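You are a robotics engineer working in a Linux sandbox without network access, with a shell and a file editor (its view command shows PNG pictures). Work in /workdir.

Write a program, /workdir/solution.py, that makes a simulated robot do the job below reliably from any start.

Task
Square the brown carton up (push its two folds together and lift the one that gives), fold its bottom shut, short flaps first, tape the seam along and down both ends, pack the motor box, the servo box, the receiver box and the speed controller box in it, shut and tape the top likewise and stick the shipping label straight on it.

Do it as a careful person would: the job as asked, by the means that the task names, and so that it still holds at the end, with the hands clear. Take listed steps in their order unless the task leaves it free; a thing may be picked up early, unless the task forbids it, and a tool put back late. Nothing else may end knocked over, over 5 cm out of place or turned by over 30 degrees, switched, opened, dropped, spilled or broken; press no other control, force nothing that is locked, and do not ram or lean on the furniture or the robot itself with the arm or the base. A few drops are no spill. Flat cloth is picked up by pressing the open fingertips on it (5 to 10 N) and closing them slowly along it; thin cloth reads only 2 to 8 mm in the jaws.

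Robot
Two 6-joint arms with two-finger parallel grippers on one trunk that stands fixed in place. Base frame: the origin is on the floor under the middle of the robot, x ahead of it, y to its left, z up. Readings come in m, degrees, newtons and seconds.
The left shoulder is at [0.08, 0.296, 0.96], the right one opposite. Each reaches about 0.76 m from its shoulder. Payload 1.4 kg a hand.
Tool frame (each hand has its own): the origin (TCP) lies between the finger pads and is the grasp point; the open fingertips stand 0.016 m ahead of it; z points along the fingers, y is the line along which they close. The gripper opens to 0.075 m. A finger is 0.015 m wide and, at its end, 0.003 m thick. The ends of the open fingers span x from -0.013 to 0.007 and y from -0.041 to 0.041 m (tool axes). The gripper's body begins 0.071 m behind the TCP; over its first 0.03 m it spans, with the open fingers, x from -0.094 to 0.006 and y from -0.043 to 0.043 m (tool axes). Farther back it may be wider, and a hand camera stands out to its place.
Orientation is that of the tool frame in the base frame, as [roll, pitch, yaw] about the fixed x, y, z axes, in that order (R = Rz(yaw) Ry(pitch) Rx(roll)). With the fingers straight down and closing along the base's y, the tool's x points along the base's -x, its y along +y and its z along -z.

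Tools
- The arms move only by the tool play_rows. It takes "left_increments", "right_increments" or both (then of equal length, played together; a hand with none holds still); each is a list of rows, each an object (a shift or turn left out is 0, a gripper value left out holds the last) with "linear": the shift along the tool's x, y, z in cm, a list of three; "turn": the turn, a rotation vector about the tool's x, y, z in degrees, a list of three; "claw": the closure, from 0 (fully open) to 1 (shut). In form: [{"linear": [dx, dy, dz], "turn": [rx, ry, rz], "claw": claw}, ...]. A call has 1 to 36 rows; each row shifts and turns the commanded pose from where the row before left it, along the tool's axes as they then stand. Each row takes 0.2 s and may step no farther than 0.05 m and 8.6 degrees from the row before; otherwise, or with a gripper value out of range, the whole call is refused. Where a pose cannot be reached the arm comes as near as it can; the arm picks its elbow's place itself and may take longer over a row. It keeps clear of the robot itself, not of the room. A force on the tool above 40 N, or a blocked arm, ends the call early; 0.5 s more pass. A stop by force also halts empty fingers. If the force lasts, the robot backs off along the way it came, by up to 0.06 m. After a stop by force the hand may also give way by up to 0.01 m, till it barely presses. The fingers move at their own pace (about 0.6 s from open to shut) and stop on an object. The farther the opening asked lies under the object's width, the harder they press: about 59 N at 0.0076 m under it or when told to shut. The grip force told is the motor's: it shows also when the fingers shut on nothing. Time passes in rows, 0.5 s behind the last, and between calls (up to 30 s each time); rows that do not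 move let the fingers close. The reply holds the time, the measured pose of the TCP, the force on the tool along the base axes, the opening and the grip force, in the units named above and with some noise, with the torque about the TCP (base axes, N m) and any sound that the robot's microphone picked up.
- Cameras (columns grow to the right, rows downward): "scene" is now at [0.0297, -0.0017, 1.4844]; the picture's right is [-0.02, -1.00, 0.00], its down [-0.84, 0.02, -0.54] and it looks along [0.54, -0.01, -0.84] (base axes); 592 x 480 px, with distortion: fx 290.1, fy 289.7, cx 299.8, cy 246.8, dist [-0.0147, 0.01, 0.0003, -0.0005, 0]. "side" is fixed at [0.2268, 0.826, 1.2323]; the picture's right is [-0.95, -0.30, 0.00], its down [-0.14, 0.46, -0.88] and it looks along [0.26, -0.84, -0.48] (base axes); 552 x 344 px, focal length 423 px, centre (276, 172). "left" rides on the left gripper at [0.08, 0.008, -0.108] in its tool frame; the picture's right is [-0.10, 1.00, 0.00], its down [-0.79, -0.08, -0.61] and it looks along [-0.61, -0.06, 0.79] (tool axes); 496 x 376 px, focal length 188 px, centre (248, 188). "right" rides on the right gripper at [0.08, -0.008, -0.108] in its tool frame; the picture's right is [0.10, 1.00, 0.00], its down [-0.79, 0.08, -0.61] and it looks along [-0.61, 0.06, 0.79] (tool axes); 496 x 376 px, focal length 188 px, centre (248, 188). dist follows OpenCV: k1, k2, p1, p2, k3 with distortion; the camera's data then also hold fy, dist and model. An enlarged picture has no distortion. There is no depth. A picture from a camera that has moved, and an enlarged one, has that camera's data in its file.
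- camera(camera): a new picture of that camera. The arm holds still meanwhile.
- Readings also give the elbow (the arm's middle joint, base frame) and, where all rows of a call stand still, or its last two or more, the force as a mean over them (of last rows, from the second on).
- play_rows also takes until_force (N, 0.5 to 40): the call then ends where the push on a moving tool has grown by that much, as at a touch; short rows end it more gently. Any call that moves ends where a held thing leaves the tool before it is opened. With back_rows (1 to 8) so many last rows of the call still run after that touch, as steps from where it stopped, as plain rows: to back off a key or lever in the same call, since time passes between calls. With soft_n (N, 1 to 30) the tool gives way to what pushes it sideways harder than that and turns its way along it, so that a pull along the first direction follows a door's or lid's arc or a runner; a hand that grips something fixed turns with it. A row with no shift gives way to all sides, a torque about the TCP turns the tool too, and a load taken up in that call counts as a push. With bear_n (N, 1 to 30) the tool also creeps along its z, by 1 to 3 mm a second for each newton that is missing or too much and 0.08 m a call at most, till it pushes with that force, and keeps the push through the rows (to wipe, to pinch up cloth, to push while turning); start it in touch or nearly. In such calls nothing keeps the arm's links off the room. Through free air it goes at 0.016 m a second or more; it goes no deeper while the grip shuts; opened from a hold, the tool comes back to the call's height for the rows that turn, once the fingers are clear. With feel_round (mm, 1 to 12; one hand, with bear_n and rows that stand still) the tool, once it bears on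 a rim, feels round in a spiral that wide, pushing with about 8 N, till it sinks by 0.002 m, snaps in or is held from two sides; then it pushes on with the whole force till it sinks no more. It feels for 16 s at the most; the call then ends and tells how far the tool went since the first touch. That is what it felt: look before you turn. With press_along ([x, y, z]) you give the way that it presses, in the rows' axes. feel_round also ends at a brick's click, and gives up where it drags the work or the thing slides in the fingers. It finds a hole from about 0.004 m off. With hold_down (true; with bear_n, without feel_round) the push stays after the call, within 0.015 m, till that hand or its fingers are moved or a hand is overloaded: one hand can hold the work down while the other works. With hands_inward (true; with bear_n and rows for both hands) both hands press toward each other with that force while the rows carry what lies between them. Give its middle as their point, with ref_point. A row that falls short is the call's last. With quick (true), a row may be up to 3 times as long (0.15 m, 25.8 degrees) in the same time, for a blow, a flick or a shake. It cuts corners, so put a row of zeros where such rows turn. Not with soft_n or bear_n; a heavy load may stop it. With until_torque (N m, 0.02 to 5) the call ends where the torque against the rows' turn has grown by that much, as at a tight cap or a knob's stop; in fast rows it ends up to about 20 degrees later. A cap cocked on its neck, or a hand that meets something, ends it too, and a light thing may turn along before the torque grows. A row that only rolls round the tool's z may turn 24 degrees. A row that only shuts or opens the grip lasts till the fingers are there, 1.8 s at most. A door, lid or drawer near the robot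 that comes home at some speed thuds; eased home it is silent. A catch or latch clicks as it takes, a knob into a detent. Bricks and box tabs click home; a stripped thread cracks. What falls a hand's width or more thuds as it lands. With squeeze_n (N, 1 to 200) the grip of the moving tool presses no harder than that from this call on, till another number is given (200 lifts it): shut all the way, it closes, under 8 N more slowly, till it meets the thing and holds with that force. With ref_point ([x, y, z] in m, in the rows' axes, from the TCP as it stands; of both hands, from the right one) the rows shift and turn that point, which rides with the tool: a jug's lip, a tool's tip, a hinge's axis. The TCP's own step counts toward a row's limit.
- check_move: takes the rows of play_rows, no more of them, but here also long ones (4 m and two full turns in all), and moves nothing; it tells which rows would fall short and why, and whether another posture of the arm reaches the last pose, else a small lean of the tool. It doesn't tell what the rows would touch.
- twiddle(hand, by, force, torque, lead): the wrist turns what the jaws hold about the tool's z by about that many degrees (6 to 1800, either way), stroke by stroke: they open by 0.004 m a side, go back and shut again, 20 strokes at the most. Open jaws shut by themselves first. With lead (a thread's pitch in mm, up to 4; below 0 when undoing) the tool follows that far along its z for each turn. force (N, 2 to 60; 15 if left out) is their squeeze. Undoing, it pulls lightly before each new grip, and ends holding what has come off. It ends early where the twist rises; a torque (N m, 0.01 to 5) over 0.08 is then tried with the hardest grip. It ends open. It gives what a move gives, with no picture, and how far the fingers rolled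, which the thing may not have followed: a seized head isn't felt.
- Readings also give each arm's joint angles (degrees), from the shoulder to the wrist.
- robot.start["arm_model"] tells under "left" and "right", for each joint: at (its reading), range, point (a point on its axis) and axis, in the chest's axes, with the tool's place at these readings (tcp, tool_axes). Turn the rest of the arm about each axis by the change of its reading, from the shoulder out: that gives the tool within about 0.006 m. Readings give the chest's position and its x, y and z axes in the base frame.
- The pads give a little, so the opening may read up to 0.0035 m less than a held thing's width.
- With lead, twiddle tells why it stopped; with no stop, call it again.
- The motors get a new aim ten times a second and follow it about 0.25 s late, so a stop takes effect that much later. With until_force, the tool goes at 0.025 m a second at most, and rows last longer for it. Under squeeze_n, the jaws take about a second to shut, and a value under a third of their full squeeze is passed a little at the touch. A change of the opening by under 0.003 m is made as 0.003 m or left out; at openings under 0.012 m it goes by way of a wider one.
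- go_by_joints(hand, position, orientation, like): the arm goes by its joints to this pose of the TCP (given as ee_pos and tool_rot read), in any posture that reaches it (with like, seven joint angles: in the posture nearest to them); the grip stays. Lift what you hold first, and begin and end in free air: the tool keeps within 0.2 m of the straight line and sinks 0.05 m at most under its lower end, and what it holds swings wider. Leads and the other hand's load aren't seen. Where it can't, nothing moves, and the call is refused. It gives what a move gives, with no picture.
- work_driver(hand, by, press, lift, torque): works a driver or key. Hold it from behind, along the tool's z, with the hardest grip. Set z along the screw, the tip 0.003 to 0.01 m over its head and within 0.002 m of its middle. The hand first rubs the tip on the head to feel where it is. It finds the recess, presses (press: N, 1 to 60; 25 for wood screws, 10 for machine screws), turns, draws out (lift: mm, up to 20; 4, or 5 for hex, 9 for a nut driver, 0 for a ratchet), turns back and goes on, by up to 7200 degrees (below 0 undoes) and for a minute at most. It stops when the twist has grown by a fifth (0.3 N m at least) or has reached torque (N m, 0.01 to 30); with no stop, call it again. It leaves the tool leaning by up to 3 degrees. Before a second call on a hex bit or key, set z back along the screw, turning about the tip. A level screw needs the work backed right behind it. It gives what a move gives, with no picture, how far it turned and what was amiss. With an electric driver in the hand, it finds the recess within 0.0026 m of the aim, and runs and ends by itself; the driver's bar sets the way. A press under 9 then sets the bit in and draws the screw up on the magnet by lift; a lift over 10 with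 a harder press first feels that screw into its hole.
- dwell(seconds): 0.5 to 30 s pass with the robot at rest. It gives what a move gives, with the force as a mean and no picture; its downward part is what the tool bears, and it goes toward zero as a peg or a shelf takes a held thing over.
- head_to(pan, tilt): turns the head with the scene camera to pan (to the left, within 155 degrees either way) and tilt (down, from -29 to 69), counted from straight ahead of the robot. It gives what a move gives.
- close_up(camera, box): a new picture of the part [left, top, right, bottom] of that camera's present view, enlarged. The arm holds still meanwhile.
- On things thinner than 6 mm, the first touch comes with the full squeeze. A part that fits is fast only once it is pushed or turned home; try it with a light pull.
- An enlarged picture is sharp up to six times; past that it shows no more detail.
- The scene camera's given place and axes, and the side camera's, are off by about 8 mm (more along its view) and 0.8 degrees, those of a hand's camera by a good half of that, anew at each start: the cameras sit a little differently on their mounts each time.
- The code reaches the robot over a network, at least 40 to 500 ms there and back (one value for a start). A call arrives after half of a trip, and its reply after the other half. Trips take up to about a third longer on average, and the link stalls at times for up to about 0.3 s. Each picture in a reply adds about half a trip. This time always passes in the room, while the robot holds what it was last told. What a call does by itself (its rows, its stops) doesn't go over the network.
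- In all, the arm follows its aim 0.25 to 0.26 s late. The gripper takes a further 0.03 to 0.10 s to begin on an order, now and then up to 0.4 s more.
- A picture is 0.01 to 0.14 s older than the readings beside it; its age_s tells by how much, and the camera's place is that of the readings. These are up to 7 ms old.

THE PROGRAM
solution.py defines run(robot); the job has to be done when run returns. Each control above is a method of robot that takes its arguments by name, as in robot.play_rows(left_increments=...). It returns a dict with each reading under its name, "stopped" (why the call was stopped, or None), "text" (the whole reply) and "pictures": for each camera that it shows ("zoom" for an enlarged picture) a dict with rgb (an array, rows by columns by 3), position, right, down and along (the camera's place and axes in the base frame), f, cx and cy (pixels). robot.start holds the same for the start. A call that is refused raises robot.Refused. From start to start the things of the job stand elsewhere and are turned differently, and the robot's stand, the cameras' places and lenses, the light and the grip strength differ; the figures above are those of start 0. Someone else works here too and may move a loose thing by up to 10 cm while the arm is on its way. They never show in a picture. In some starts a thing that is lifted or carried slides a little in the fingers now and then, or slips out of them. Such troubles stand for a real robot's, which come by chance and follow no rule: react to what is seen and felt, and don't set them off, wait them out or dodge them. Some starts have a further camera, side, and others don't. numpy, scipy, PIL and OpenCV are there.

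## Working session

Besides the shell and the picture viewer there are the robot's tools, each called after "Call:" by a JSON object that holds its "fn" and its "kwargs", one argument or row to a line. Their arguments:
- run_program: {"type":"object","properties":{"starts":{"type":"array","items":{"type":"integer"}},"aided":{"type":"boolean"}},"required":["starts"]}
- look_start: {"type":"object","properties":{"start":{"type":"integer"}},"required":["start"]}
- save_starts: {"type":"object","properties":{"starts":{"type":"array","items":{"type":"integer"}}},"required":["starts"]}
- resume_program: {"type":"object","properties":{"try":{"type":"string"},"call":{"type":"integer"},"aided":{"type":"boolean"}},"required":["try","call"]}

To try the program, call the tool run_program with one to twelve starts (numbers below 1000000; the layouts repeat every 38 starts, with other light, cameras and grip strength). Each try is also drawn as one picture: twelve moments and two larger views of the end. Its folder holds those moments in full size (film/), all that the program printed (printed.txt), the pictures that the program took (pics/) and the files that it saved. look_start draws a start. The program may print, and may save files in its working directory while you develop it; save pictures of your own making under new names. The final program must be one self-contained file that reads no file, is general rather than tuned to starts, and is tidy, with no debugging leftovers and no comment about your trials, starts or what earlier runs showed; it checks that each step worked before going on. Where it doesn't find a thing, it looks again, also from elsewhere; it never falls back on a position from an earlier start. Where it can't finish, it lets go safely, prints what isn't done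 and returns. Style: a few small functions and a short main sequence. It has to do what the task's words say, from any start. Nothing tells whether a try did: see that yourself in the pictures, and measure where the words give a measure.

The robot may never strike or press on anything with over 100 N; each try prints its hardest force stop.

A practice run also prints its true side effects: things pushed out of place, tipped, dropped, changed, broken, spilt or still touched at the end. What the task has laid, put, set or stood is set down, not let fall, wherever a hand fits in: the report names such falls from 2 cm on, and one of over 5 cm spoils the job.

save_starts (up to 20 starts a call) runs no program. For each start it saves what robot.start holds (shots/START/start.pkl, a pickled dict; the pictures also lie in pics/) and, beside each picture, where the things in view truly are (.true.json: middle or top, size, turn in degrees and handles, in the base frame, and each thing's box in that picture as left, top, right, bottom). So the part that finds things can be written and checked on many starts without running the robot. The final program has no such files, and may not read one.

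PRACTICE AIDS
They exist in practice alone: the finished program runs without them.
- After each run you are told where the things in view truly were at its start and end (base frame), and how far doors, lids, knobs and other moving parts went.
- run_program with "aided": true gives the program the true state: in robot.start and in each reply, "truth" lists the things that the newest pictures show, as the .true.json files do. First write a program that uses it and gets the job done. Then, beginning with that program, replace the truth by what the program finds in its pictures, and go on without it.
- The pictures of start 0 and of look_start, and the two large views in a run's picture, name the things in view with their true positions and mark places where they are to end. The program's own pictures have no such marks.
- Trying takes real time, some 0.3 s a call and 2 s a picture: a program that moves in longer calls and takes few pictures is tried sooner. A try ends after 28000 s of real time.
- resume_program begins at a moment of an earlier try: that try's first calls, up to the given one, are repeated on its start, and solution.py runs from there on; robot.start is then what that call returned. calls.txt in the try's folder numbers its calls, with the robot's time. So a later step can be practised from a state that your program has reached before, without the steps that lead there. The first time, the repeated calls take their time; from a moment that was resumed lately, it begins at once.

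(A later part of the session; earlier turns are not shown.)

```bash
cd /workdir; cat src/base.py src/body.py
```

```text
import copy
import functools
import itertools

import numpy as np
import cv2
from scipy.optimize import least_squares, minimize
from scipy.spatial import cKDTree
from scipy.spatial.distance import cdist
from scipy.spatial.transform import Rotation, Slerp

TABLE = 0.72
HANDS = ("left", "right")
OTHER = {"left": "right", "right": "left"}
SIDE = {"left": 1.0, "right": -1.0}
X, Y, Z = np.eye(3)
DOWN = np.diag([-1.0, 1.0, -1.0])
CUBE = np.array([(i, j, k) for i in (-1, 1) for j in (-1, 1) for k in (-1, 1)], float)
# name: half sizes, and the colour's hue, its spread, its least saturation and its least brightness
BOXES = {"motor box": ((0.028, 0.026, 0.019), (221, 22, 0.3, 0.1)),
         "servo box": ((0.0375, 0.0225, 0.015), (358, 13, 0.45, 0.1)),
         "receiver box": ((0.040, 0.024, 0.012), (280, 35, 0.25, 0.1)),
         "speed controller box": ((0.045, 0.025, 0.014), (21, 10, 0.64, 0.46))}
# where each box goes in the carton (across and along), and how far from its middle it is held
SLOTS = {"speed controller box": (-0.031, 0.052, -0.016), "servo box": (0.031, 0.06, -0.017),
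         "receiver box": (-0.031, -0.049, 0.027), "motor box": (0.031, -0.021, 0.011)}
LABEL = np.array([0.057, 0.038, 0.0])
FEEDER_TOP = 0.795
# the height of the upper long flaps' hinges, bottom up (roll 90) and upright (270)
HINGE = {90: 0.897, 270: 0.823}
# the contrast under which an edge counts less, and what an edge costs that the picture does not show
FAINT, UNSEEN = 0.02, 0.06
# the tape gun, in axes at its roller: x from the handle to the roller, y toward the roll
HUB_PLACE = np.array([-0.105, 0.061, 0.0])
GUN_BLOCKS = np.array([((-0.105, 0.061, 0), (0.062, 0.062, 0.03)), ((-0.225, 0.033, 0), (0.062, 0.0105, 0.016)), ((-0.02, 0.02, 0), (0.04, 0.045, 0.03))])
GUN_BALLS = np.array([(0, 0, z, 0.014) for z in (-0.015, 0, 0.015)] + [(-0.04, 0.02, 0, 0.029)] + [(x, 0.033, 0, 0.02) for x in (-0.18, -0.22, -0.25, -0.28)]
                     + [(-0.105 + 0.035 * np.cos(t), 0.061 + 0.035 * np.sin(t), 0, 0.029) for t in np.arange(0, 6.2, 0.785)])
OPEN = 0.075
# the squeeze for the card boxes, which a full one would crush
GENTLE, FULL = 15, 200
TIP = np.array([0.0005, 0.0, 0.0155])
FINGER = np.array([(x, y, z) for xs, thick, z in (((-0.0048, 0.0058), 0.0021, 0.015), ((-0.0267, 0.006), 0.0066, -0.01))
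                   for x in xs for y in (0.0004, 0.0004 + thick)])
STIFFNESS = np.array([350.0, 400, 350, 14, 14, 12])
FLEX = np.array([0, -0.055, -0.008, -0.5, 0, 0])
JOINT_LOW = np.array([-148.0, -88, 22, -88, 2, -118])
JOINT_HIGH = np.array([173.0, 118, 175, 88, 178, 118])
CAMERA_DOUBT = np.array([0.6, 0.6, 0.6, 6, 6, 6])
ARM_DOUBT = np.array([0.7, 0.7, 0.7, 2.5, 2.5, 2.5, 8, 8, 8])
# a usual working posture, and how far the tool then lies from its reading, in millimetres
USUAL, USUAL_SHIFT = np.array([14.0, 43, 92, 45, 90, 14]), np.array([2.0, 0, -1])
# postures: out of the head camera's way, and those in which the fingertips stand out against the table
AWAY = np.array([-85.0, 0, 95, 80, 90, 0])
SHOWN = [(2, 44, 91, 38, 39, 53), (15, 57, 70, 75, 54, 14), (35, 34, 65, 72, 68, 1), (2, 47, 91, 54, 17, 7),
         (14, -13, 145, -6, 33, -61), (4, 6, 139, -16, 31, 41), (-1, 14, 149, -34, 23, 55), (14, 45, 71, 64, 83, 89),
         (79, 44, 83, 16, 168, -41), (75, 65, 62, 9, 157, -47), (59, 58, 109, -67, 143, -106), (71, 21, 139, -8, 163, -81)]


class Trouble(Exception):
    """A step could not be done."""


def sind(degrees):
    return np.sin(np.radians(degrees))


def cosd(degrees):
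    return np.cos(np.radians(degrees))


def vec(*a):
    return np.array(a, float)


def unit(v):
    return np.asarray(v, float) / np.linalg.norm(v)


def rot(axis, degrees):
    return Rotation.from_rotvec(np.multiply.outer(np.radians(degrees), unit(axis))).as_matrix()


def turn_of(R):
    return Rotation.from_matrix(R).as_rotvec(degrees=True)


def heading(v):
    return np.degrees(np.arctan2(v[1], v[0]))


def wrap(a, period=360.0):
    return (a + period / 2) % period - period / 2


def frame(z, x=None, y=None):
    """Tool orientation with the fingers along z and its x (or y) axis as near as possible to the one given."""
    z = unit(z)
    if x is None:
        x = np.cross(y, z)
    x = unit(x - (x @ z) * z)
    return np.column_stack([x, np.cross(z, x), z])


def leaning(toward, tilt, roll):
    """Tool orientation with the fingers down and the wrist tilted toward a compass direction."""
    return rot(rot(Z, toward) @ Y, tilt) @ rot(Z, roll) @ DOWN


def joints_for(hand, p, R):
    """The six joint angles for a tool pose; the arm is stretched out when it is too far."""
    s = SIDE[hand]
    w = p - 0.1663 * R[:, 2] - 0.044 * R[:, 0] - vec(0.06, 0.3 * s, 0.96)
    pan = np.degrees(np.arctan2(w[1], w[0]))
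    local = rot(Z, -pan) @ R
    swing = np.degrees(np.arcsin(np.clip(local[1, 2], -1, 1)))
    pitch = np.arctan2(-local[2, 2], local[0, 2])
    rest = (rot(Y, np.degrees(pitch)) @ rot(Z, swing)).T @ local
    roll = np.degrees(np.arctan2(rest[2, 1], rest[1, 1]))
    r, h = np.hypot(w[0], w[1]) - 0.02 - 0.074 * np.cos(pitch), w[2] + 0.074 * np.sin(pitch)
    upper, fore = 0.264, np.hypot(0.245, 0.06)
    bend = np.arccos(np.clip((r * r + h * h - upper ** 2 - fore ** 2) / (2 * upper * fore), -1, 1))
    shoulder = np.degrees(np.arctan2(r, h) - np.arctan2(fore * np.sin(bend), upper + fore * np.cos(bend)))
    elbow = np.degrees(bend + np.arctan2(0.06, 0.245))
    return vec(-s * pan, shoulder, elbow, np.degrees(pitch) - shoulder - elbow + 90, 90 + s * swing, -s * roll)


def margin(q):
    """Degrees left to the nearest limit of a joint."""
    return min((q - JOINT_LOW).min(), (JOINT_HIGH - q).min())


def leeway(postures):
    """The reach that the arm has left, a degree to a joint's limit counting as 4 mm."""
    return min(0.004 * margin(postures), 0.516 * (cosd(4) - cosd((postures[:, 2].min() - 13.8) / 2)))


def links(hand, q):
    """Origins and axes of the upper arm, the forearm, the wrist link and the tool, for one or many postures."""
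    s, q = SIDE[hand], np.transpose(q)
    plane = rot(Z, -s * q[0])
    upper = plane @ rot(Y, q[1])
    fore = upper @ rot(Y, q[2] - 90)
    link = fore @ rot(Y, q[3])
    R = link @ rot(Z, s * (q[4] - 90)) @ rot(Y, 90) @ rot(Z, -s * q[5])
    elbow = vec(0.06, 0.3 * s, 0.96) + plane @ (0.02 * X) + upper @ (0.264 * Z)
    knuckle = elbow + fore @ vec(0.245, 0, 0.06)
    wrist = knuckle + link @ (0.074 * X)
    return (elbow, upper), (knuckle, fore), (wrist, link), (wrist + R @ vec(0.044, 0, 0.1663), R)


def pose_at(hand, q):
    return links(hand, q)[-1]


LEVEL = np.eye(3)
TABLE_BLOCK = vec(0.6, 0.1, 0.36), LEVEL, vec(0.5, 0.8, 0.36)
FIXED = [(vec(0.04, 0, 0.5), LEVEL, vec(0.123, 0.44, 0.358)), (vec(-0.06, 0, 1.2), LEVEL, vec(0.04, 0.04, 0.4)),
         (vec(0.045, 0.3, 0.9), LEVEL, vec(0.062, 0.062, 0.052)), (vec(0.045, -0.3, 0.9), LEVEL, vec(0.062, 0.062, 0.052)),
         (vec(1.1, 0, 1.0), LEVEL, vec(0.2, 1.0, 0.5))]


def side_bench(front, right):
    """Blocks for the higher bench beyond the table's right edge and for what stands on it."""
    return [(vec(front + back + 0.4, right - aside - 0.4, (top + 0.87) / 2), LEVEL, vec(0.4, 0.4, (top - 0.87) / 2))
            for back, aside, top in ((0.175, 0.012, 0.93), (0.26, 0.02, 1.1), (0.16, 0.17, 1.5))]


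UNKNOWN = [(vec(0.6, 0.1, 0.38), LEVEL, vec(0.45, 0.8, 0.385)), (vec(0.6, 0.5, 0.4), LEVEL, vec(0.28, 0.3, 0.4)),
           (vec(0.8, 0.05, 0.85), LEVEL, vec(0.18, 0.4, 0.13)), *side_bench(0.2, -0.38)]


def arm_balls(hand, q, gap=0.0, load=()):
    """The arm in one or many postures as balls (x, y, z, radius), fingers first, with what it holds last."""
    tool = [(-0.003, y * (gap / 2 + 0.002), 0.010, 0.006) for y in (-1, 1)]
    tool += [(x, y * (gap / 2 + 0.003), z, 0.010) for y in (-1, 1)
             for x, z in ((-0.005, -0.008), (-0.004, -0.03), (-0.024, -0.03), (-0.004, -0.055), (-0.03, -0.055), (-0.052, -0.055))]
    tool += [(x, y, -0.086, 0.017) for x in (-0.011, -0.044, -0.077) for y in (-0.028, 0, 0.028)]
    tool += [(-0.044, 0, z, 0.033) for z in (-0.115, -0.14, -0.166)]
    tool += [(0.02, 0, -0.125, 0.008), (0.05, 0, -0.122, 0.008), (0.088, 0, -0.118, 0.02)]
    wrist = [(0, 0, 0.062, 0.038), (-0.04, 0, 0.045, 0.035), (-0.074, 0, 0, 0.045)]
    fore = [(-t, 0, 0, 0.04) for t in (0.05, 0.1, 0.15, 0.2)]
    upper = [(0, 0, 0, 0.05), (0, 0, -0.08, 0.045)]
    frames = links(hand, np.atleast_2d(q))
    balls = []
    for k, local in ((3, tool), (2, wrist), (1, fore), (0, upper), (3, load)):
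        (p, R), local = frames[k], np.reshape(local, (-1, 4))
        middles = p[:, None] + local[:, :3] @ R.transpose(0, 2, 1)
        balls.append(np.concatenate([middles, np.broadcast_to(local[:, 3:], middles.shape[:2] + (1,))], axis=2))
    return np.concatenate(balls, axis=1)


def clearance(balls, blocks, others=None):
    """For each posture, the least distance from its balls to any block (middle, axes, half sizes) or other ball."""
    least = np.ones(balls.shape[:-1])
    for middle, axes, half in blocks:
        out = np.abs((balls[..., :3] - middle) @ axes) - half
        least = np.minimum(least, np.linalg.norm(np.maximum(out, 0), axis=-1) + np.minimum(out.max(axis=-1), 0))
    if others is not None:
        apart = cdist(balls[..., :3].reshape(-1, 3), others[:, :3]) - others[:, 3]
        least = np.minimum(least, apart.min(axis=1).reshape(least.shape))
    return (least - balls[..., 3]).min(axis=-1)


def stride(a, b, step=2.0):
    return np.linspace(a, b, int(np.abs(b - a).max() / step) + 2)


def find_route(start, goal, room, keep=0.025):
    """Postures from start to goal, joined by straight lines in the joints, along which room(postures) stays clear."""
    ends = np.array([start, goal])
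    tight = np.minimum(room(ends) - 0.002, keep)

    def free(a, b):
        way = stride(a, b)
        need = np.min([t + 0.0008 * np.abs(way - end).max(axis=1) for t, end in zip(tight, ends)], axis=0)
        return (room(way) >= np.minimum(need, keep)).all()
    if free(start, goal):
        return [start, goal]
    dice = np.random.default_rng(0)
    trees = [[start]], [[goal]]
    for turn in range(1500):
        grown, other = trees[turn % 2], trees[1 - turn % 2]
        aim = np.clip(start + (goal - start) * dice.uniform() + dice.normal(0, 15 + turn / 25, 6), JOINT_LOW + 8, JOINT_HIGH - 8)
        way = min(grown, key=lambda w: np.linalg.norm(w[-1] - aim))
        aim = way[-1] + (aim - way[-1]) * min(1, 30 / np.linalg.norm(aim - way[-1]))
        if not free(way[-1], aim):
            continue
        grown.append(way + [aim])
        back = min(other, key=lambda w: np.linalg.norm(w[-1] - aim))
        if free(aim, back[-1]):
            way = (way + [aim] + back[::-1])[::1 - 2 * (turn % 2)]
            short, k = [start], 0
            while k < len(way) - 1:
                k = next(j for j in range(len(way) - 1, k, -1) if j == k + 1 or free(way[k], way[j]))
                short.append(way[k])
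            return short
    raise Trouble("no free way for the arm")
```

```bash
cd /workdir; cat src/steps.py src/harness.py
```

```text
def get_ready(rig):
    persist(rig, lambda: rig.ready, lambda: calibrate(rig), "the things on the table are not to be found", 2)


def wind_up(rig):
    """Lets go of everything, puts the tape gun back and takes the hands away, as far as that can be done."""
    for step in (let_go, return_gun, park):
        try:
            step(rig)
        except Trouble as trouble:
            print("Not tidied up, since %s." % trouble)


JOB = {"find the things and make room": (get_ready, clear_table),
       "square the carton up": (lay_straight, square_up, stand_up),
       "shut and tape the bottom": (fold_short_flaps, ready_gun, fold_long_flaps, tape_seam),
       "pack the four boxes": (turn_upright, spread_short_flaps, spread_long_flaps, pack),
       "shut and tape the top": (fold_short_flaps, fold_long_flaps, tape_seam, return_gun),
       "stick the label on": (label_carton,)}


def run(robot):
    rig, left = Rig(robot), list(JOB)
    try:
        for steps in JOB.values():
            for step in steps:
                step(rig)
            left.pop(0)
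        print("The carton is packed, taped and labelled.")
    except Exception as trouble:
        print("Stopped, since %s. Not done: %s." % (trouble, "; ".join(left)))
        wind_up(rig)


# ---------------- development only ----------------
import pickle, glob, traceback, time, os
STEPS = [step for steps in JOB.values() for step in steps]
np.set_printoptions(precision=4, suppress=True, linewidth=200, legacy='1.25')
class H: calls = 0; album = []; truth = {}; fresh = {}; tag = ''; logs = {}; verbose = False; staged = 0; moves = []
import builtins
LOG = []
def print(*a):
    line = ' '.join(str(x) for x in a); LOG.append(line); open('log.txt', 'a').write(line + '\n')
    if globals().get('LOUD') or 'FAILED' in line or 'Once more' in line or 'Not done' in line: builtins.print(line[:300])
class Spy:
    def __init__(s, robot): s.robot, s.start, s.Refused = robot, robot.start, robot.Refused
    def __getattr__(s, name):
        def call(**kw):
            H.calls += 1
            r = getattr(s.robot, name)(**kw)
            if r.get('pictures'):
                H.fresh = {t['name']: t for t in r.get('truth') or []}; H.truth.update(H.fresh)
            elif 'clock' in r:
                H.clock = r['clock']
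                extra = [l[:130] for l in r['text'].split('\n') if l and not l.startswith(('left_', 'right_', 'chest', 'head', 'clock', 'left joints', 'right joints', 'stops so far', 'hardest press'))]
                if extra: print('   #%d' % H.calls, H.tag, *extra)
            return r
        return call
def say(*a): print('   #%d' % H.calls, *[np.round(x, 4) if isinstance(x, (float, np.ndarray)) else x for x in a])
_picture = Rig.picture
def picture(rig, camera, place=None, half=None):
    pic = _picture(rig, camera, place, half)
    H.album.append(dict(tag=H.tag, call=H.calls, camera=camera, truth=H.fresh, pic=dict(pic, rgb=cv2.imencode('.jpg', pic['rgb'][..., ::-1], [1, 97])[1], shown=cv2.imencode('.png', pic['shown'])[1])))
    return pic
Rig.picture = picture
def spy_on(name, report):
    f = globals()[name]
    def g(*a, **k):
        r = f(*a, **k); report(r, *a, **k); return r
    globals()[name] = g
def r_note(r, rig, name, found):
    t = H.truth.get({'tape gun': 'red tape gun', 'label': 'shipping label'}.get(name, name))
    p = found[0] - (found[1] @ vec(0.1415, -0.0505, 0) if name == 'tape gun' else 0)
    if H.verbose or t and np.linalg.norm(p - t['centre']) > 0.005 and H.tag != 'get_ready':
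        say('note', name, p, t and (1000 * (p - t['centre'])).round(), t and round(wrap(heading(found[1][:, 0]) - t['yaw'] - 90 * (name == 'label'), 180)))
spy_on('note', r_note)
spy_on('adjust', lambda r, rig, s, t: H.logs.update(sightings=[(h, q, dict(p, rgb=None, shown=None), g, u) for h, q, p, g, u in s], touches=t, error=rig.error, mount=rig.mount))
def true_carton(shear):
    T = {n[13:]: t for n, t in H.fresh.items() if n.startswith('brown carton')}
    if '' not in T: return None
    th = ([T[k]['now'] for k in ('left wall', 'right wall') if k in T] + [180 - T[k]['now'] for k in ('back wall',) if k in T] + [np.nan])[0]
    return T[''], th, [T.get('%s %s flap' % (w, e), {}).get('now', np.nan) for e in ('bottom', 'top') for w in ('front', 'back', 'right', 'left')]
def ints(v): return ' '.join('?' if np.isnan(a) else '%d' % round(a) for a in v)
def r_fit(r, rig, edges, reach, turn, free=(), rolls=None):
    share, x, roll = r
    if reach == 0.01: return
    t = true_carton(x[3]); H.album[-1].update(expect=rig.carton.copy(), roll=rig.roll, fit=x, true=t, args=(reach, turn, free, rolls))
    if not H.verbose and H.tag in ('lay_straight',) and share > 0.08: return
    if reach == 0.11 and share > 0.025 and np.linalg.norm(x[:2] - rig.carton[:2]) < 0.008 and not H.verbose: return
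    err = t and carton_panels(x, roll)[0, 0] - t[0]['centre']
    say('carton' if reach != 0.11 else 'stays?', 'r%d' % roll, ints(x[:4] * (1000, 1000, 1, 1)), '|', ints(x[[k for k, _ in free if k > 3]]), 's%.2f' % share,
        *(['err', ints(np.r_[1000 * err, wrap(x[2] - t[0]['yaw'], 180), x[3] - t[1]])] + (['flaps', ints(t[2])] if np.isfinite(t[2]).any() else []) if t else []))
_move = Rig.move
def move(rig, ways, **k):
    if H.staged and len(ways) == 2 and H.calls < globals().get('UNTIL', 9999) or H.staged == 2:
        for i in range(max(map(len, ways.values()))):
            ok = _move(rig, {h: [w[min(i, len(w) - 1)]] for h, w in ways.items()}, **k)
            say(i, *[x for h in ways for x in (h[0], ints(1000 * rig.tip(h) - (0, 0, 720)), 'F', ints(rig.force(h)))])
            if not ok: break
    else: ok = _move(rig, ways, **k)
    H.moves.append((H.calls, H.tag, {h: (ways[h][-1], rig.pose(h), rig.force(h), rig.gap(h)) for h in ways}))
    return ok
Rig.move = move
spy_on('fit_carton', r_fit)
def snapshot(rig, k):
    pickle.dump(dict(step=k, calls=H.calls, rig={a: b for a, b in rig.__dict__.items() if a not in ('robot', 'reply', 'view')}, view=dict(rig.view, rgb=np.zeros(rig.view['rgb'].shape, bool)), truth=H.truth), open('snap%02d.pkl' % k, 'wb'))
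def run(robot):
    spy = Spy(robot); first = 0
    if 'RESUME' in globals() and robot.start.get('clock', 9) > 5:
        if 'left_ee_pos' not in robot.start: robot.start.update(spy.dwell(seconds=0.5))
        snap = pickle.load(open(glob.glob('/workdir/runs/%03d_start%d/snap%02d.pkl' % RESUME)[0], 'rb'))
        rig = Rig(spy); rig.__dict__.update(snap['rig']); rig.view = snap['view']; first = snap['step']; H.calls += snap['calls']; H.truth = snap['truth']
        rig.things['bench'] = side_bench(*rig.edges[:2])
    else: rig = Rig(spy)
    try:
        for k, step in list(enumerate(STEPS))[first:globals().get('LAST', 99)]:
            H.tag = step.__name__; t0 = time.process_time(); step(rig); snapshot(rig, k + 1)
            print('== %d %s done: call %d, clock %d, cpu %d' % (k + 1, H.tag, H.calls, H.clock, time.process_time() - t0))
    except Exception:
        print('FAILED in', H.tag, 'call', H.calls, ' | '.join(l.strip() for l in traceback.format_exc().split('\n')[-12:] if 'line' in l or 'Trouble' in l or 'Error' in l or 'Refused' in l).replace('File "/workdir/solution.py", ', ''))
    pickle.dump((H.album, dict(H.logs, moves=H.moves)), open('album.pkl', 'wb'))
def r_handle(r, pic, gun):
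    t = H.truth.get('red tape gun'); G = t and rot(Z, t['yaw'])
    say('handle', r and ints(1000 * (r[0] - gun[0] + (r[1] - gun[1]) @ GUN_BLOCKS[1][0])), r and t and ('err', ints(1000 * (r[0] + r[1] @ GUN_BLOCKS[1][0] - t['centre'] - G @ (GUN_BLOCKS[1][0] + (0.1415, -0.0505, 0))) @ G), round(wrap(heading(r[1][:, 0]) - t['yaw']), 1)))
spy_on('spot_handle', r_handle)
def r_roll(r, rig, shift, *legs):
    if H.verbose or globals().get('ROLLS'):
        (p, R), (top, s, n) = rig.pose('left'), stance(rig, HINGE[rig.roll] + 0.002); q = p + R @ in_hand(np.zeros(3)) - top; G = R @ gun_grip((np.zeros(3), LEVEL))[1].T
        say('roller', legs[-1][-1], 'at', ints(1000 * vec(q @ s, q @ n, q[2])), 'al', round(np.degrees(np.arctan2(-G[:, 0] @ s, -G[2, 0]))), 'shift', ints(1000 * shift), 'gap', round(1000 * rig.gap('left')))
_roll = roll_tape
def roll_tape(rig, shift, *legs):
    for leg in legs: _roll(rig, shift, leg); r_roll(None, rig, shift, leg)
def restore(rig, call, x=None, gun=False):
    A, L = pickle.load(open('/workdir/runs/%03d_start%d/album.pkl' % RESUME[:2], 'rb'))
    if x: expect(rig, vec(*x[:2]) / 1000, x[2])
    if gun: rig.weight['left'] = 4.0, in_hand(vec(-0.125, 0.04, 0)); rig.load['left'] = gun_balls(); rig.things.pop('tape gun', None); rig.taken['left'] = gun_grip(rig.rest)
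    for c, tag, m in L['moves']:
        for h in m:
            if c <= call: rig.sent[h] = rig.order(h, m[h][0]) if h == 'right' or c > call - 25 else rig.sent[h]
def peek(rig):
    rig.picture("scene", stance(rig, HINGE[rig.roll])[0], 0.2); t = true_carton(90); top, s, n = stance(rig)
    if t: say('peek', ints(1000 * (vec(*t[0]['centre']) - carton_panels(rig.carton, rig.roll)[0, 0]) @ np.column_stack([s, n])), 'yaw', wrap(t[0]['yaw'] - rig.carton[2], 180).round(), 'flaps', ints(t[2]))


spy_on('spot_slide', lambda r, pic, name, block: (r is None or abs(r) > 0.005) and say('slide', name, r, name in H.fresh and ints(1000 * (vec(*H.fresh[name]['centre']) - block[0]) @ block[1])))
_bare = bare_spots
def bare_spots(rig, pic, line):
    r = _bare(rig, pic, line); H.album[-1]['line'] = line
    if r and r < 12: say('bare', r, 'of', len(line))
    return r
def r_picture(r, rig, camera, *a):
    t = H.fresh.get('red tape gun')
    if t and rig.weight['left'][0]:
        p, R = rig.pose('left'); say('gun in hand', ints(1000 * (vec(*t['centre']) - p) @ R))
_picture2 = Rig.picture
def picture2(rig, *a):
    r = _picture2(rig, *a); r_picture(r, rig, *a); return r
Rig.picture = picture2
def r_labelled(r, rig):
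    t = H.fresh.get('shipping label'); top, s, n = stance(rig)
    if r is not None and t: say('label at', round(r, 1), ints(1000 * (vec(*t['centre']) - top) @ np.column_stack([s, n])), t['centre'][2], 'turn', round(wrap(t['yaw'] - H.fresh['brown carton']['yaw'], 90), 1))
spy_on('label_skew', r_labelled)
```

```bash
cd /workdir; cat src/fold.py
```

```text
def stance(rig, height=TABLE):
    """The carton's middle at a height, the direction of its seam and the level direction to the right of that."""
    s = rot(Z, rig.carton[2]) @ X
    return vec(*rig.carton[:2], height), s, np.cross(s, Z)


def expect(rig, place=None, yaw=None, roll=None, angles={}):
    """Notes how the carton should stand after a move. angles: new values of shear and flaps by their index."""
    x = rig.carton.copy()
    x[:2], x[2] = x[:2] if place is None else place[:2], x[2] if yaw is None else yaw
    x[list(angles)] = list(angles.values())
    note_carton(rig, x, rig.roll if roll is None else roll)


def come_to_carton(rig, poses, openings={}):
    """Takes both hands to poses near the carton, and makes sure that it is still there."""
    for hand in ("right", "left"):
        rig.travel(hand, poses[hand], opening=openings.get(hand, 0))
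    before = rig.carton
    if follow_carton(rig, 0.11) > 0.012:
        raise Trouble("the carton has been moved")
    note_carton(rig, before, rig.roll)


def drag_flat(rig, goal):
    """Slides the flat carton toward a goal under two fingertips, as upright as the reach allows, lest they dig in."""
    start = rig.carton

    def tip(hand, part, height=0.0, force=0 * Z):
        x = start + part * (goal - start)
        place = vec(*x[:2], TABLE + 0.009 + height) + rot(Z, x[2] - start[2]) @ spots[hand]
        return loaded(hand, at(place, leaning(180 - splay * SIDE[hand], tilt, 0)), force)
    found = []
    for (splay, tilt), near, shift, turn in itertools.product(((0, 10), (0, 20), (20, 30), (45, 38)), (0, 0.03, 0.06), (0, -0.04, 0.04), (0, -20, 20)):
        spots = {hand: vec(-near, shift, 0) + 0.085 * SIDE[hand] * rot(Z, turn) @ Y for hand in HANDS}
        if (np.abs(np.array(list(spots.values())) @ rot(Z, start[2]))[:, :2] < (0.16, 0.11)).all():
            room = 0.012
            for part in (0, 0.35, 0.7, 1):
                balls = [rig.balls(hand, rig.joints(hand, tip(hand, part)), 0) for hand in HANDS]
                room = min(room, clearance(balls[0], [], balls[1][0])[0] / 2, *[rig.ease(hand, [tip(hand, part), tip(hand, part, 0.04)], 0, ["table", "carton", OTHER[hand]]) for hand in HANDS])
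                found += [(room + 0.01 * part - tilt / 9000 - near / 90, spots, splay, tilt, part)] * (part > 0)
    _, spots, splay, tilt, part = max(found, key=lambda f: f[0])
    come_to_carton(rig, {hand: tip(hand, 0, 0.04) for hand in HANDS})
    pull = {hand: 3 * unit(tip(hand, part)[0] - tip(hand, 0)[0] + 1e-6) - 8 * Z for hand in HANDS}
    ways = {hand: [tip(hand, 0, 0.008), tip(hand, 0, 0, -8 * Z), *[tip(hand, t * part, 0, pull[hand]) for t in np.linspace(0.1, 1, 7)],
                   tip(hand, part, 0, -4 * Z), tip(hand, part, 0.04)] for hand in HANDS}
    end = start + part * (goal - start)
    expect(rig, end, end[2])
    must(rig, ways, step=0.012)


def lay_straight(rig):
    def straight():
        x = find_carton(rig)
        return np.abs(x[:2] - goal[:2]).max() < 0.025 and abs(x[2] - 90) < 8 and squaring_room(rig, x) > min(0.006, squaring_room(rig, goal) - 0.015)
    goal = flat_goal(rig)
    persist(rig, straight, lambda: drag_flat(rig, goal), "the flat carton does not come to lie straight", 6)


def fold_tips(x, off, height=0.0):
    """Poses of the shut fingertips so far outside the flat carton's two folds."""
    axes = rot(Z, x[2] - 90)
    return {hand: at(vec(*x[:2], TABLE + 0.002 + height) + SIDE[hand] * (0.18 + off) * axes[:, 1], axes @ rot(Z, swing) @ rot(X, tilt) @ DOWN)
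            for hand, swing, tilt in (("left", 10, -40), ("right", 0, 53))}


def push_folds(rig, higher):
    """Pushes the two folds together, lifts the right one, and leads it on past square so that the creases take a set."""
    middle, s, n = stance(rig)
    level, stop = rot(Z, rig.carton[2] - 90) @ DOWN, fold_tips(rig.carton, 0)["left"][1]
    off = {"left": 0.007, "right": 0.02}
    come_to_carton(rig, {hand: fold_tips(rig.carton, off[hand], 0.035)[hand] for hand in HANDS})
    must(rig, {hand: [fold_tips(rig.carton, off[hand], height)[hand] for height in (0.008, -0.004)] for hand in HANDS}, step=0.005)
    floor = {hand: rig.tip(hand)[2] + 0.00013 * rig.force(hand)[2] for hand in HANDS}
    anchor = vec(*rig.tip("left")[:2], floor["left"])

    def left(force):
        return loaded("left", at(anchor, stop), -force * unit(0.6 * s + Z))

    def right(angle, tilt, lift, force, beyond=0.0):
        place = anchor - (0.21 + 0.15 * cosd(angle) + beyond) * s + (0.15 * sind(angle) + floor["right"] - floor["left"] + lift) * Z
        return loaded("right", at(place, rot(n, tilt) @ level), force)

    def pushing(*steps):
        return {"left": [left(6 + 0.5 * push) for _, push, _, _ in steps],
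                "right": [right(angle, tilt, lift, push * unit((0.21 + 0.15 * cosd(angle)) * s - (0.15 * sind(angle) + lift) * Z)) for angle, push, tilt, lift in steps]}
    # the fold gives only to a fingertip that meets it between its two layers
    lift = higher
    for beyond in (0.027, 0.019, 0.012, 0.005):
        must(rig, {"left": [left(8)], "right": [right(0, 53, lift, 0 * Z, beyond)]})
        lift += 0.8 * (floor["right"] + higher - rig.tip("right")[2])
    must(rig, {"right": [right(0, 53, lift, 0 * Z, -0.003)]}, step=0.004)
    expect(rig, middle + 0.07 * s, angles={3: 85})
    must(rig, pushing((2, 8, 53, 0.001), (2, 16, 53, 0.016), (5, 20, 55, 0.026), (15, 17, 55, 0.021), (30, 11, 55, 0.016), (45, 7, 55, 0.016)), step=0.008)
    if not rig.move(pushing((60, 5, 55, 0.011), (75, 4, 50, 0.006), (90, 4, 45, 0.001), (100, 4, 40, -0.002)), step=0.008, until_force=22):
        rig.move({"right": [right(angle, 53, 0.016, 0 * Z) for angle in (60, 45, 30, 15)] + [right(0, 53, 0.01, 0 * Z, 0.03)]}, step=0.012)
        expect(rig, middle, angles={3: 2})
        raise Trouble("the fold has not given")
    must(rig, {"right": [right(100, 35, 0.002, 3 * s - 8 * Z, 0.006)]}, step=0.004)
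    must(rig, {"left": [at(anchor + 0.02 * s + 0.03 * Z, stop), at(anchor + 0.06 * s + 0.1 * Z, rot(n, 10) @ stop)]})
    park(rig, ["left"])
    must(rig, {"right": [right(angle, 35, 0.002, 3 * s - 8 * Z, 0.006) for angle in (110, 120, 130, 142)]}, step=0.008)
    rig.reply = rig.robot.dwell(seconds=15)
    must(rig, {"right": [right(angle, 35, 0.005, -8 * Z, 0.006) for angle in range(140, 79, -10)] + [right(80, 35, 0.04, 0 * Z, 0.02)]}, step=0.012)


def rack(rig, last):
    """Leads the upper wall over to an angle under one fingertip, holds it there and lets it come back."""
    middle, s, _ = stance(rig)
    first = rig.carton[3]

    def top(angle, height=0.0, force=0 * Z):
        place = middle + (0.075 * cosd(first) + 0.04 - 0.15 * cosd(angle)) * s + (0.15 * sind(angle) + 0.007 + height) * Z
        return loaded("left", at(place, leaning(160, 20, 0)), force)
    rig.travel("left", top(first, 0.04), opening=0)
    must(rig, {"left": [top(angle, 0, 2 * np.sign(last - first) * s - 8 * Z) for angle in np.linspace(first, last, 9)]}, step=0.008)
    rig.reply = rig.robot.dwell(seconds=15)
    must(rig, {"left": [top(angle, 0.002, -8 * Z) for angle in np.linspace(last, 88, 8)] + [top(88, 0.04)]}, step=0.01)


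def square_up(rig):
    heights, angles = itertools.cycle((0.006, 0.0045, 0.0075)), itertools.chain([112], itertools.count(146, 4))

    def act():
        if rig.carton[3] < 8:
            lay_straight(rig)
            push_folds(rig, next(heights))
        else:
            rack(rig, min(next(angles), 160))
    persist(rig, lambda: find_carton(rig, [(3, np.arange(2, 110, 2))])[3] > 83, act, "the carton does not square up", 6)


def wall_tip(hand, place, yaw, off=0.0, force=0.0):
    """A shut fingertip at an end wall. The right hand turns along, or the finger's flank would meet the wall."""
    out, swing = SIDE[hand] * rot(Z, yaw) @ X, (yaw - 90) * (hand == "right")
    return loaded(hand, at(place + (0.1126 + off) * out, leaning(105 * SIDE[hand] + swing / 2, 45, 20 + swing)), -force * out)


def carry(rig, way, goal, roll):
    """Takes the carton by its end walls between two fingertips, on which it can turn, and leads them through places and yaws."""
    def tips(*steps):
        return {hand: [up(wall_tip(hand, *where, off, force), max(off - 0.015, 0)) for where, off, force in steps] for hand in HANDS}
    # till its bottom is taped, the carton shears under a firm pinch
    pinch = 15 if rig.carton[4:6].min() > 85 else 10 if rig.roll else 13
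    come_to_carton(rig, first_of(tips((way[0], 0.032, 0))))
    must(rig, tips((way[0], 0.012, 0), (way[0], -0.002, 0), (way[0], 0, pinch)), step=0.006)
    must(rig, tips((way[1], 0, pinch)), step=0.005)
    if np.linalg.norm(rig.tip("left") - rig.tip("right")) > 0.203:
        expect(rig, goal, way[-1][1], roll)
    else:
        way = way[:1] * 3
    must(rig, tips(*[(where, 0, pinch) for where in way[2:]], (way[-1], 0, 0), (way[-1], 0.025, 0)), step=0.012)


def slide_way(start, yaw, goal, goal_yaw):
    return [(start + (vec(*goal[:2], start[2]) - start) * t, yaw + (goal_yaw - yaw) * t) for t in np.linspace(0, 1, 7)]


def move_carton(rig, goal, yaw, slack=0.012, twist=4):
    """Slides and turns the standing carton to a place."""
    def there():
        x = find_carton(rig)
        return np.linalg.norm(x[:2] - goal) < slack and abs(x[2] - yaw) < twist

    def act():
        carry(rig, slide_way(stance(rig, HINGE[rig.roll] - 0.025)[0], rig.carton[2], goal, yaw), goal, rig.roll)
    persist(rig, there, act, "the carton does not come to its place")


def tip_over(rig, goal):
    """Rolls the carton a quarter turn away from the robot, over its far edge, and slides it to a place."""
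    near, high, depth, tall = {0: (0.037, 0.0935, 0.1265, 0.0785), 90: (0.055, 0.155, 0.0785, 0.1265), 180: (0.035, 0.0865, 0.0525, 0.0785)}[rig.roll]
    middle, s, n = stance(rig, TABLE + high)
    back, foot = near + depth, max(0.33, rig.edges[0] + 0.03)
    way = [(middle - near * n, rig.carton[2])]
    if abs(rig.carton[2] - 90) > 15:
        way = slide_way(*way[0], vec(foot + 0.01, goal[1]), 90)
    (start, yaw), balance = way[-1], np.degrees(np.arctan2(back, high))
    arc = [vec(foot + high * sind(t) - back * cosd(t), goal[1], TABLE + high * cosd(t) + back * sind(t))
           for t in np.r_[np.linspace(0, balance, 5)[1:], np.linspace(balance, 90, 5)[1:]]]
    way += [(vec(*(start + (arc[3] - start) * t)[:2], p[2] + 0.008 * t), yaw + (90 - yaw) * t) for t, p in zip((0.08, 0.38, 0.7, 1), arc)]
    # the edge may have stayed behind, so the arc runs out wide
    way += [(p + 0.009 * k * X, 90) for k, p in enumerate(arc[4:])] + [(arc[-1] + vec(0.03, 0, -0.005), 90), (vec(goal[0] + high - tall, goal[1], arc[-1][2] - 0.002), 90)]
    carry(rig, way, goal, rig.roll + 90)


def roll_to(rig, roll, goal):
    def there():
        find_carton(rig, rolls=[roll - 90, roll])
        return rig.roll == roll

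    def act():
        if rig.roll == 0 and rig.carton[3] < 83:
            square_up(rig)
        tip_over(rig, goal)
    persist(rig, there, act, "the carton does not tip over")


def unshear(rig):
    """Takes the standing carton's end walls between the open fingers of both hands, and sets them square to its sides."""
    def tips(*steps):
        return {hand: [loaded(hand, at(place + (0.11 + off) * SIDE[hand] * rot(Z, yaw) @ X, frame(-out * sind(55) - Z * cosd(55), x=out)), -force * out)
                       for place, yaw, skew, off, force in steps for out in [SIDE[hand] * rot(Z, yaw + skew) @ X]] for hand in HANDS}
    now = stance(rig, HINGE[90] - 0.025)[0], rig.carton[2], rig.carton[3] - 90
    goal = vec(*rolling_place(rig), now[0][2]), 90
    come_to_carton(rig, first_of(tips((*now, 0.035, 0))), {hand: OPEN for hand in HANDS})
    expect(rig, *goal, angles={3: 90})
    must(rig, tips((*now, 0.008, 0), (*now, 0, 12), (*goal, -now[2] / 4, 0, 12)), step=0.006, turn=2)
    rig.reply = rig.robot.dwell(seconds=5)
    must(rig, tips((*goal, 0, 0, 5), (*goal, 0, 0.035, 0)), step=0.008)


def set_square(rig):
    """Sees to it that the open carton stands square and straight before the robot."""
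    def square():
        move_carton(rig, rolling_place(rig) if rig.roll == 90 else packing_place(rig), 90, 0.03, 12)
        return abs(rig.carton[3] - 90) < 5
    persist(rig, square, lambda: unshear(rig), "the carton does not stay square")


def stand_up(rig):
    roll_to(rig, 90, rolling_place(rig))
    set_square(rig)


def flap_spot(hinge, inward, angle, radius, off):
    """A place so far along a flap that is folded in by an angle, and so far off its outer face."""
    return hinge + radius * (sind(angle) * inward + cosd(angle) * Z) + off * (sind(angle) * Z - cosd(angle) * inward)


def short_tips(rig, *steps):
    """Poses of both hands' open fingers at the short flaps. steps: angle, lean, radius and distance from the flap."""
    top, s, _ = stance(rig, HINGE[rig.roll] - 0.0035)
    return {hand: [at(flap_spot(top - 0.105 * inward, inward, angle, radius, off), frame(inward * sind(lean) - Z * cosd(lean), x=-inward))
                   for angle, lean, radius, off in steps] for hand in HANDS for inward in [-SIDE[hand] * s]}


def first_of(ways):
    return {hand: way[0] for hand, way in ways.items()}


def upper_flaps(rig, kind):
    """The indices of the upper pair of long (0) or short (2) flaps among the carton's values."""
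    return [(4 if rig.roll == 90 else 8) + kind + k for k in (0, 1)]


def flap_angles(rig, kind, low, high):
    return find_carton(rig, [(k, np.arange(low, high, 3.0)) for k in upper_flaps(rig, kind)])[upper_flaps(rig, kind)]


def expect_flaps(rig, kind, angle):
    expect(rig, angles=dict.fromkeys(upper_flaps(rig, kind), angle))


def fold_short_flaps(rig):
    """Folds both short flaps in, far past level, and holds them there till they stay about level."""
    def act():
        set_square(rig)
        least = rig.carton[upper_flaps(rig, 2)].min()
        under = [(-80, 40, 0.115, 0.01), (-80, 40, 0.075, 0.01), (-70, 40, 0.065, 0.012)] if least < -25 else [(least, 40, 0.066, 0.03)]
        fold = [(angle, 40, 0.058, 0.006) for angle in (-45, -20, 0, 20, 45, 70, 90) if angle > least - 6]
        over = [(110, 40, 0.058), (125, 36, 0.055)] + ([(150, 28, 0.05), (158, 18, 0.05)] if rig.roll == 90 else [(140, 30, 0.05), (152, 24, 0.05)])
        come_to_carton(rig, first_of(short_tips(rig, *under)), {hand: OPEN for hand in HANDS})
        must(rig, short_tips(rig, *under, *fold[:1]), step=0.02)
        expect_flaps(rig, 2, 86)
        must(rig, short_tips(rig, *fold[1:]), step=0.013)
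        if min(rig.force(hand)[2] for hand in HANDS) > 14:
            expect_flaps(rig, 2, 20)
            raise Trouble("the short flaps jam")
        must(rig, short_tips(rig, *[(*step, 0.006) for step in over]), step=0.015)
        rig.reply = rig.robot.dwell(seconds=15)
        must(rig, short_tips(rig, *[(*step, 0.012) for step in over[::-1]], (90, 40, 0.058, 0.012), (65, 40, 0.058, 0.012), (30, 40, 0.07, 0.04)), step=0.02)
    persist(rig, lambda: flap_angles(rig, 2, -75, 110).min() > 72, act, "the short flaps do not stay down", 3)


def spread_short_flaps(rig):
    """Bends the short top flaps outward, so that a hand can get in."""
    def act():
        least = rig.carton[10:].max()
        inside = short_tips(rig, (least, 40, 0.058, -0.034))
        come_to_carton(rig, {hand: up(way[0], 0.035) for hand, way in inside.items()}, {hand: OPEN for hand in HANDS})
        steps = [(angle, 40, 0.058, off) for angle, off in ((0, -0.022), (-20, -0.014), (-40, -0.008), (-60, -0.005), (-80, -0.005), (-100, -0.005), (-112, -0.005))]
        must(rig, {hand: inside[hand] + way for hand, way in short_tips(rig, *[step for step in steps if step[0] < least + 10]).items()}, step=0.015)
        expect_flaps(rig, 2, -62)
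        rig.reply = rig.robot.dwell(seconds=3)
        must(rig, short_tips(rig, *[(angle, 40, 0.058, -0.008) for angle in (-100, -80, -60)], (-55, 40, 0.058, -0.04)), step=0.02)
    persist(rig, lambda: flap_angles(rig, 2, -90, 30).max() < -48, act, "the top flaps do not stay open", 3)


def spread_long_flaps(rig):
    """Bends the long top flaps a little outward, one hand against the other, so that the short ones will pass between them."""
    def tips(*steps):
        top, s, n = stance(rig, HINGE[rig.roll])
        return {hand: [at(flap_spot(top - 0.0768 * inward + 0.005 * along, inward, angle, radius, off), rot(Z, swing) @ frame(along * sind(40) - Z * cosd(40), x=-along))
                       for angle, radius, off in steps] for hand, inward, along, swing in (("left", -n, -s, 25), ("right", n, s, 0))}

    def act():
        come_to_carton(rig, first_of(tips((0, 0.11, -0.022))))
        must(rig, tips((0, 0.058, -0.022), *[(angle, 0.058, -0.005) for angle in (0, -15, -30, -48)]), step=0.01)
        expect_flaps(rig, 0, -18)
        rig.reply = rig.robot.dwell(seconds=3)
        must(rig, tips((-20, 0.058, -0.005), (0, 0.058, -0.01), (0, 0.11, -0.015)), step=0.015)
    persist(rig, lambda: flap_angles(rig, 0, -36, 20).max() < -2, act, "the long top flaps do not stay open", 3)


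def long_tip(rig, hand, angle, radius=0.061, off=0.004, push=0.0, down=0.0):
    """A hand's aim at its long flap: the left with one open finger, the right with the shut ones."""
    top, s, n = stance(rig, HINGE[rig.roll])
    inward, lean = SIDE[hand] * n, rot(Z, -120) @ s
    R = frame(n * sind(25) - Z * cosd(25), x=-s) if hand == "left" else frame(-lean * sind(55) - Z * cosd(55), x=lean)
    point = TIP + 0.039 * np.sign(R[:, 1] @ n) * (hand == "left") * Y
    return loaded(hand, at(flap_spot(top - 0.0768 * inward, inward, angle, radius, off), R, point), push * inward - down * Z, point)


def crease_long_flaps(rig):
    """Folds each long flap down while the other hand steadies the carton. They spring back about half way."""
    tip = functools.partial(long_tip, rig)
    arc = ((8, 3.5, 0), (24, 5.5, 1), (40, 5, 3), (58, 3, 4.5), (75, 1.5, 6))
    first = min(0, *rig.carton[upper_flaps(rig, 0)])
    come_to_carton(rig, {hand: tip(hand, first, 0.07, 0.038 + first / 2000) for hand in HANDS}, {"left": OPEN})
    must(rig, {hand: [tip(hand, first, radius, 0.02), tip(hand, 0, radius)] for hand, radius in (("left", 0.061), ("right", 0.028))}, step=0.02)
    expect_flaps(rig, 0, 55)
    must(rig, {"left": [tip("left", angle, push=push, down=down) for angle, push, down in arc] + [tip("left", 90, 0.066, down=10)],
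               "right": [tip("right", 0, 0.028, push=push) for _, push, _ in arc] + [tip("right", 0, 0.028)]}, step=0.04)
    must(rig, {"right": [tip("right", 0, 0.028, 0.012), tip("right", 0, off=0.012), tip("right", 0)]}, step=0.02)
    must(rig, {"right": [tip("right", angle, push=push, down=down) for angle, push, down in arc] + [tip("right", 90, 0.056, down=7)],
               "left": [tip("left", 90, 0.066, push=push, down=10) for _, push, _ in arc] + [tip("left", 90, 0.066, down=7)]}, step=0.04)
    rig.reply = rig.robot.dwell(seconds=10)
    must(rig, {hand: [up(rig.pose(hand), 0.075)] for hand in HANDS})


def fold_long_flaps(rig):
    move_carton(rig, rig.station, rig.seam)
    persist(rig, lambda: flap_angles(rig, 0, -30, 90).min() > 38, lambda: crease_long_flaps(rig), "the long flaps do not fold", 3)
```

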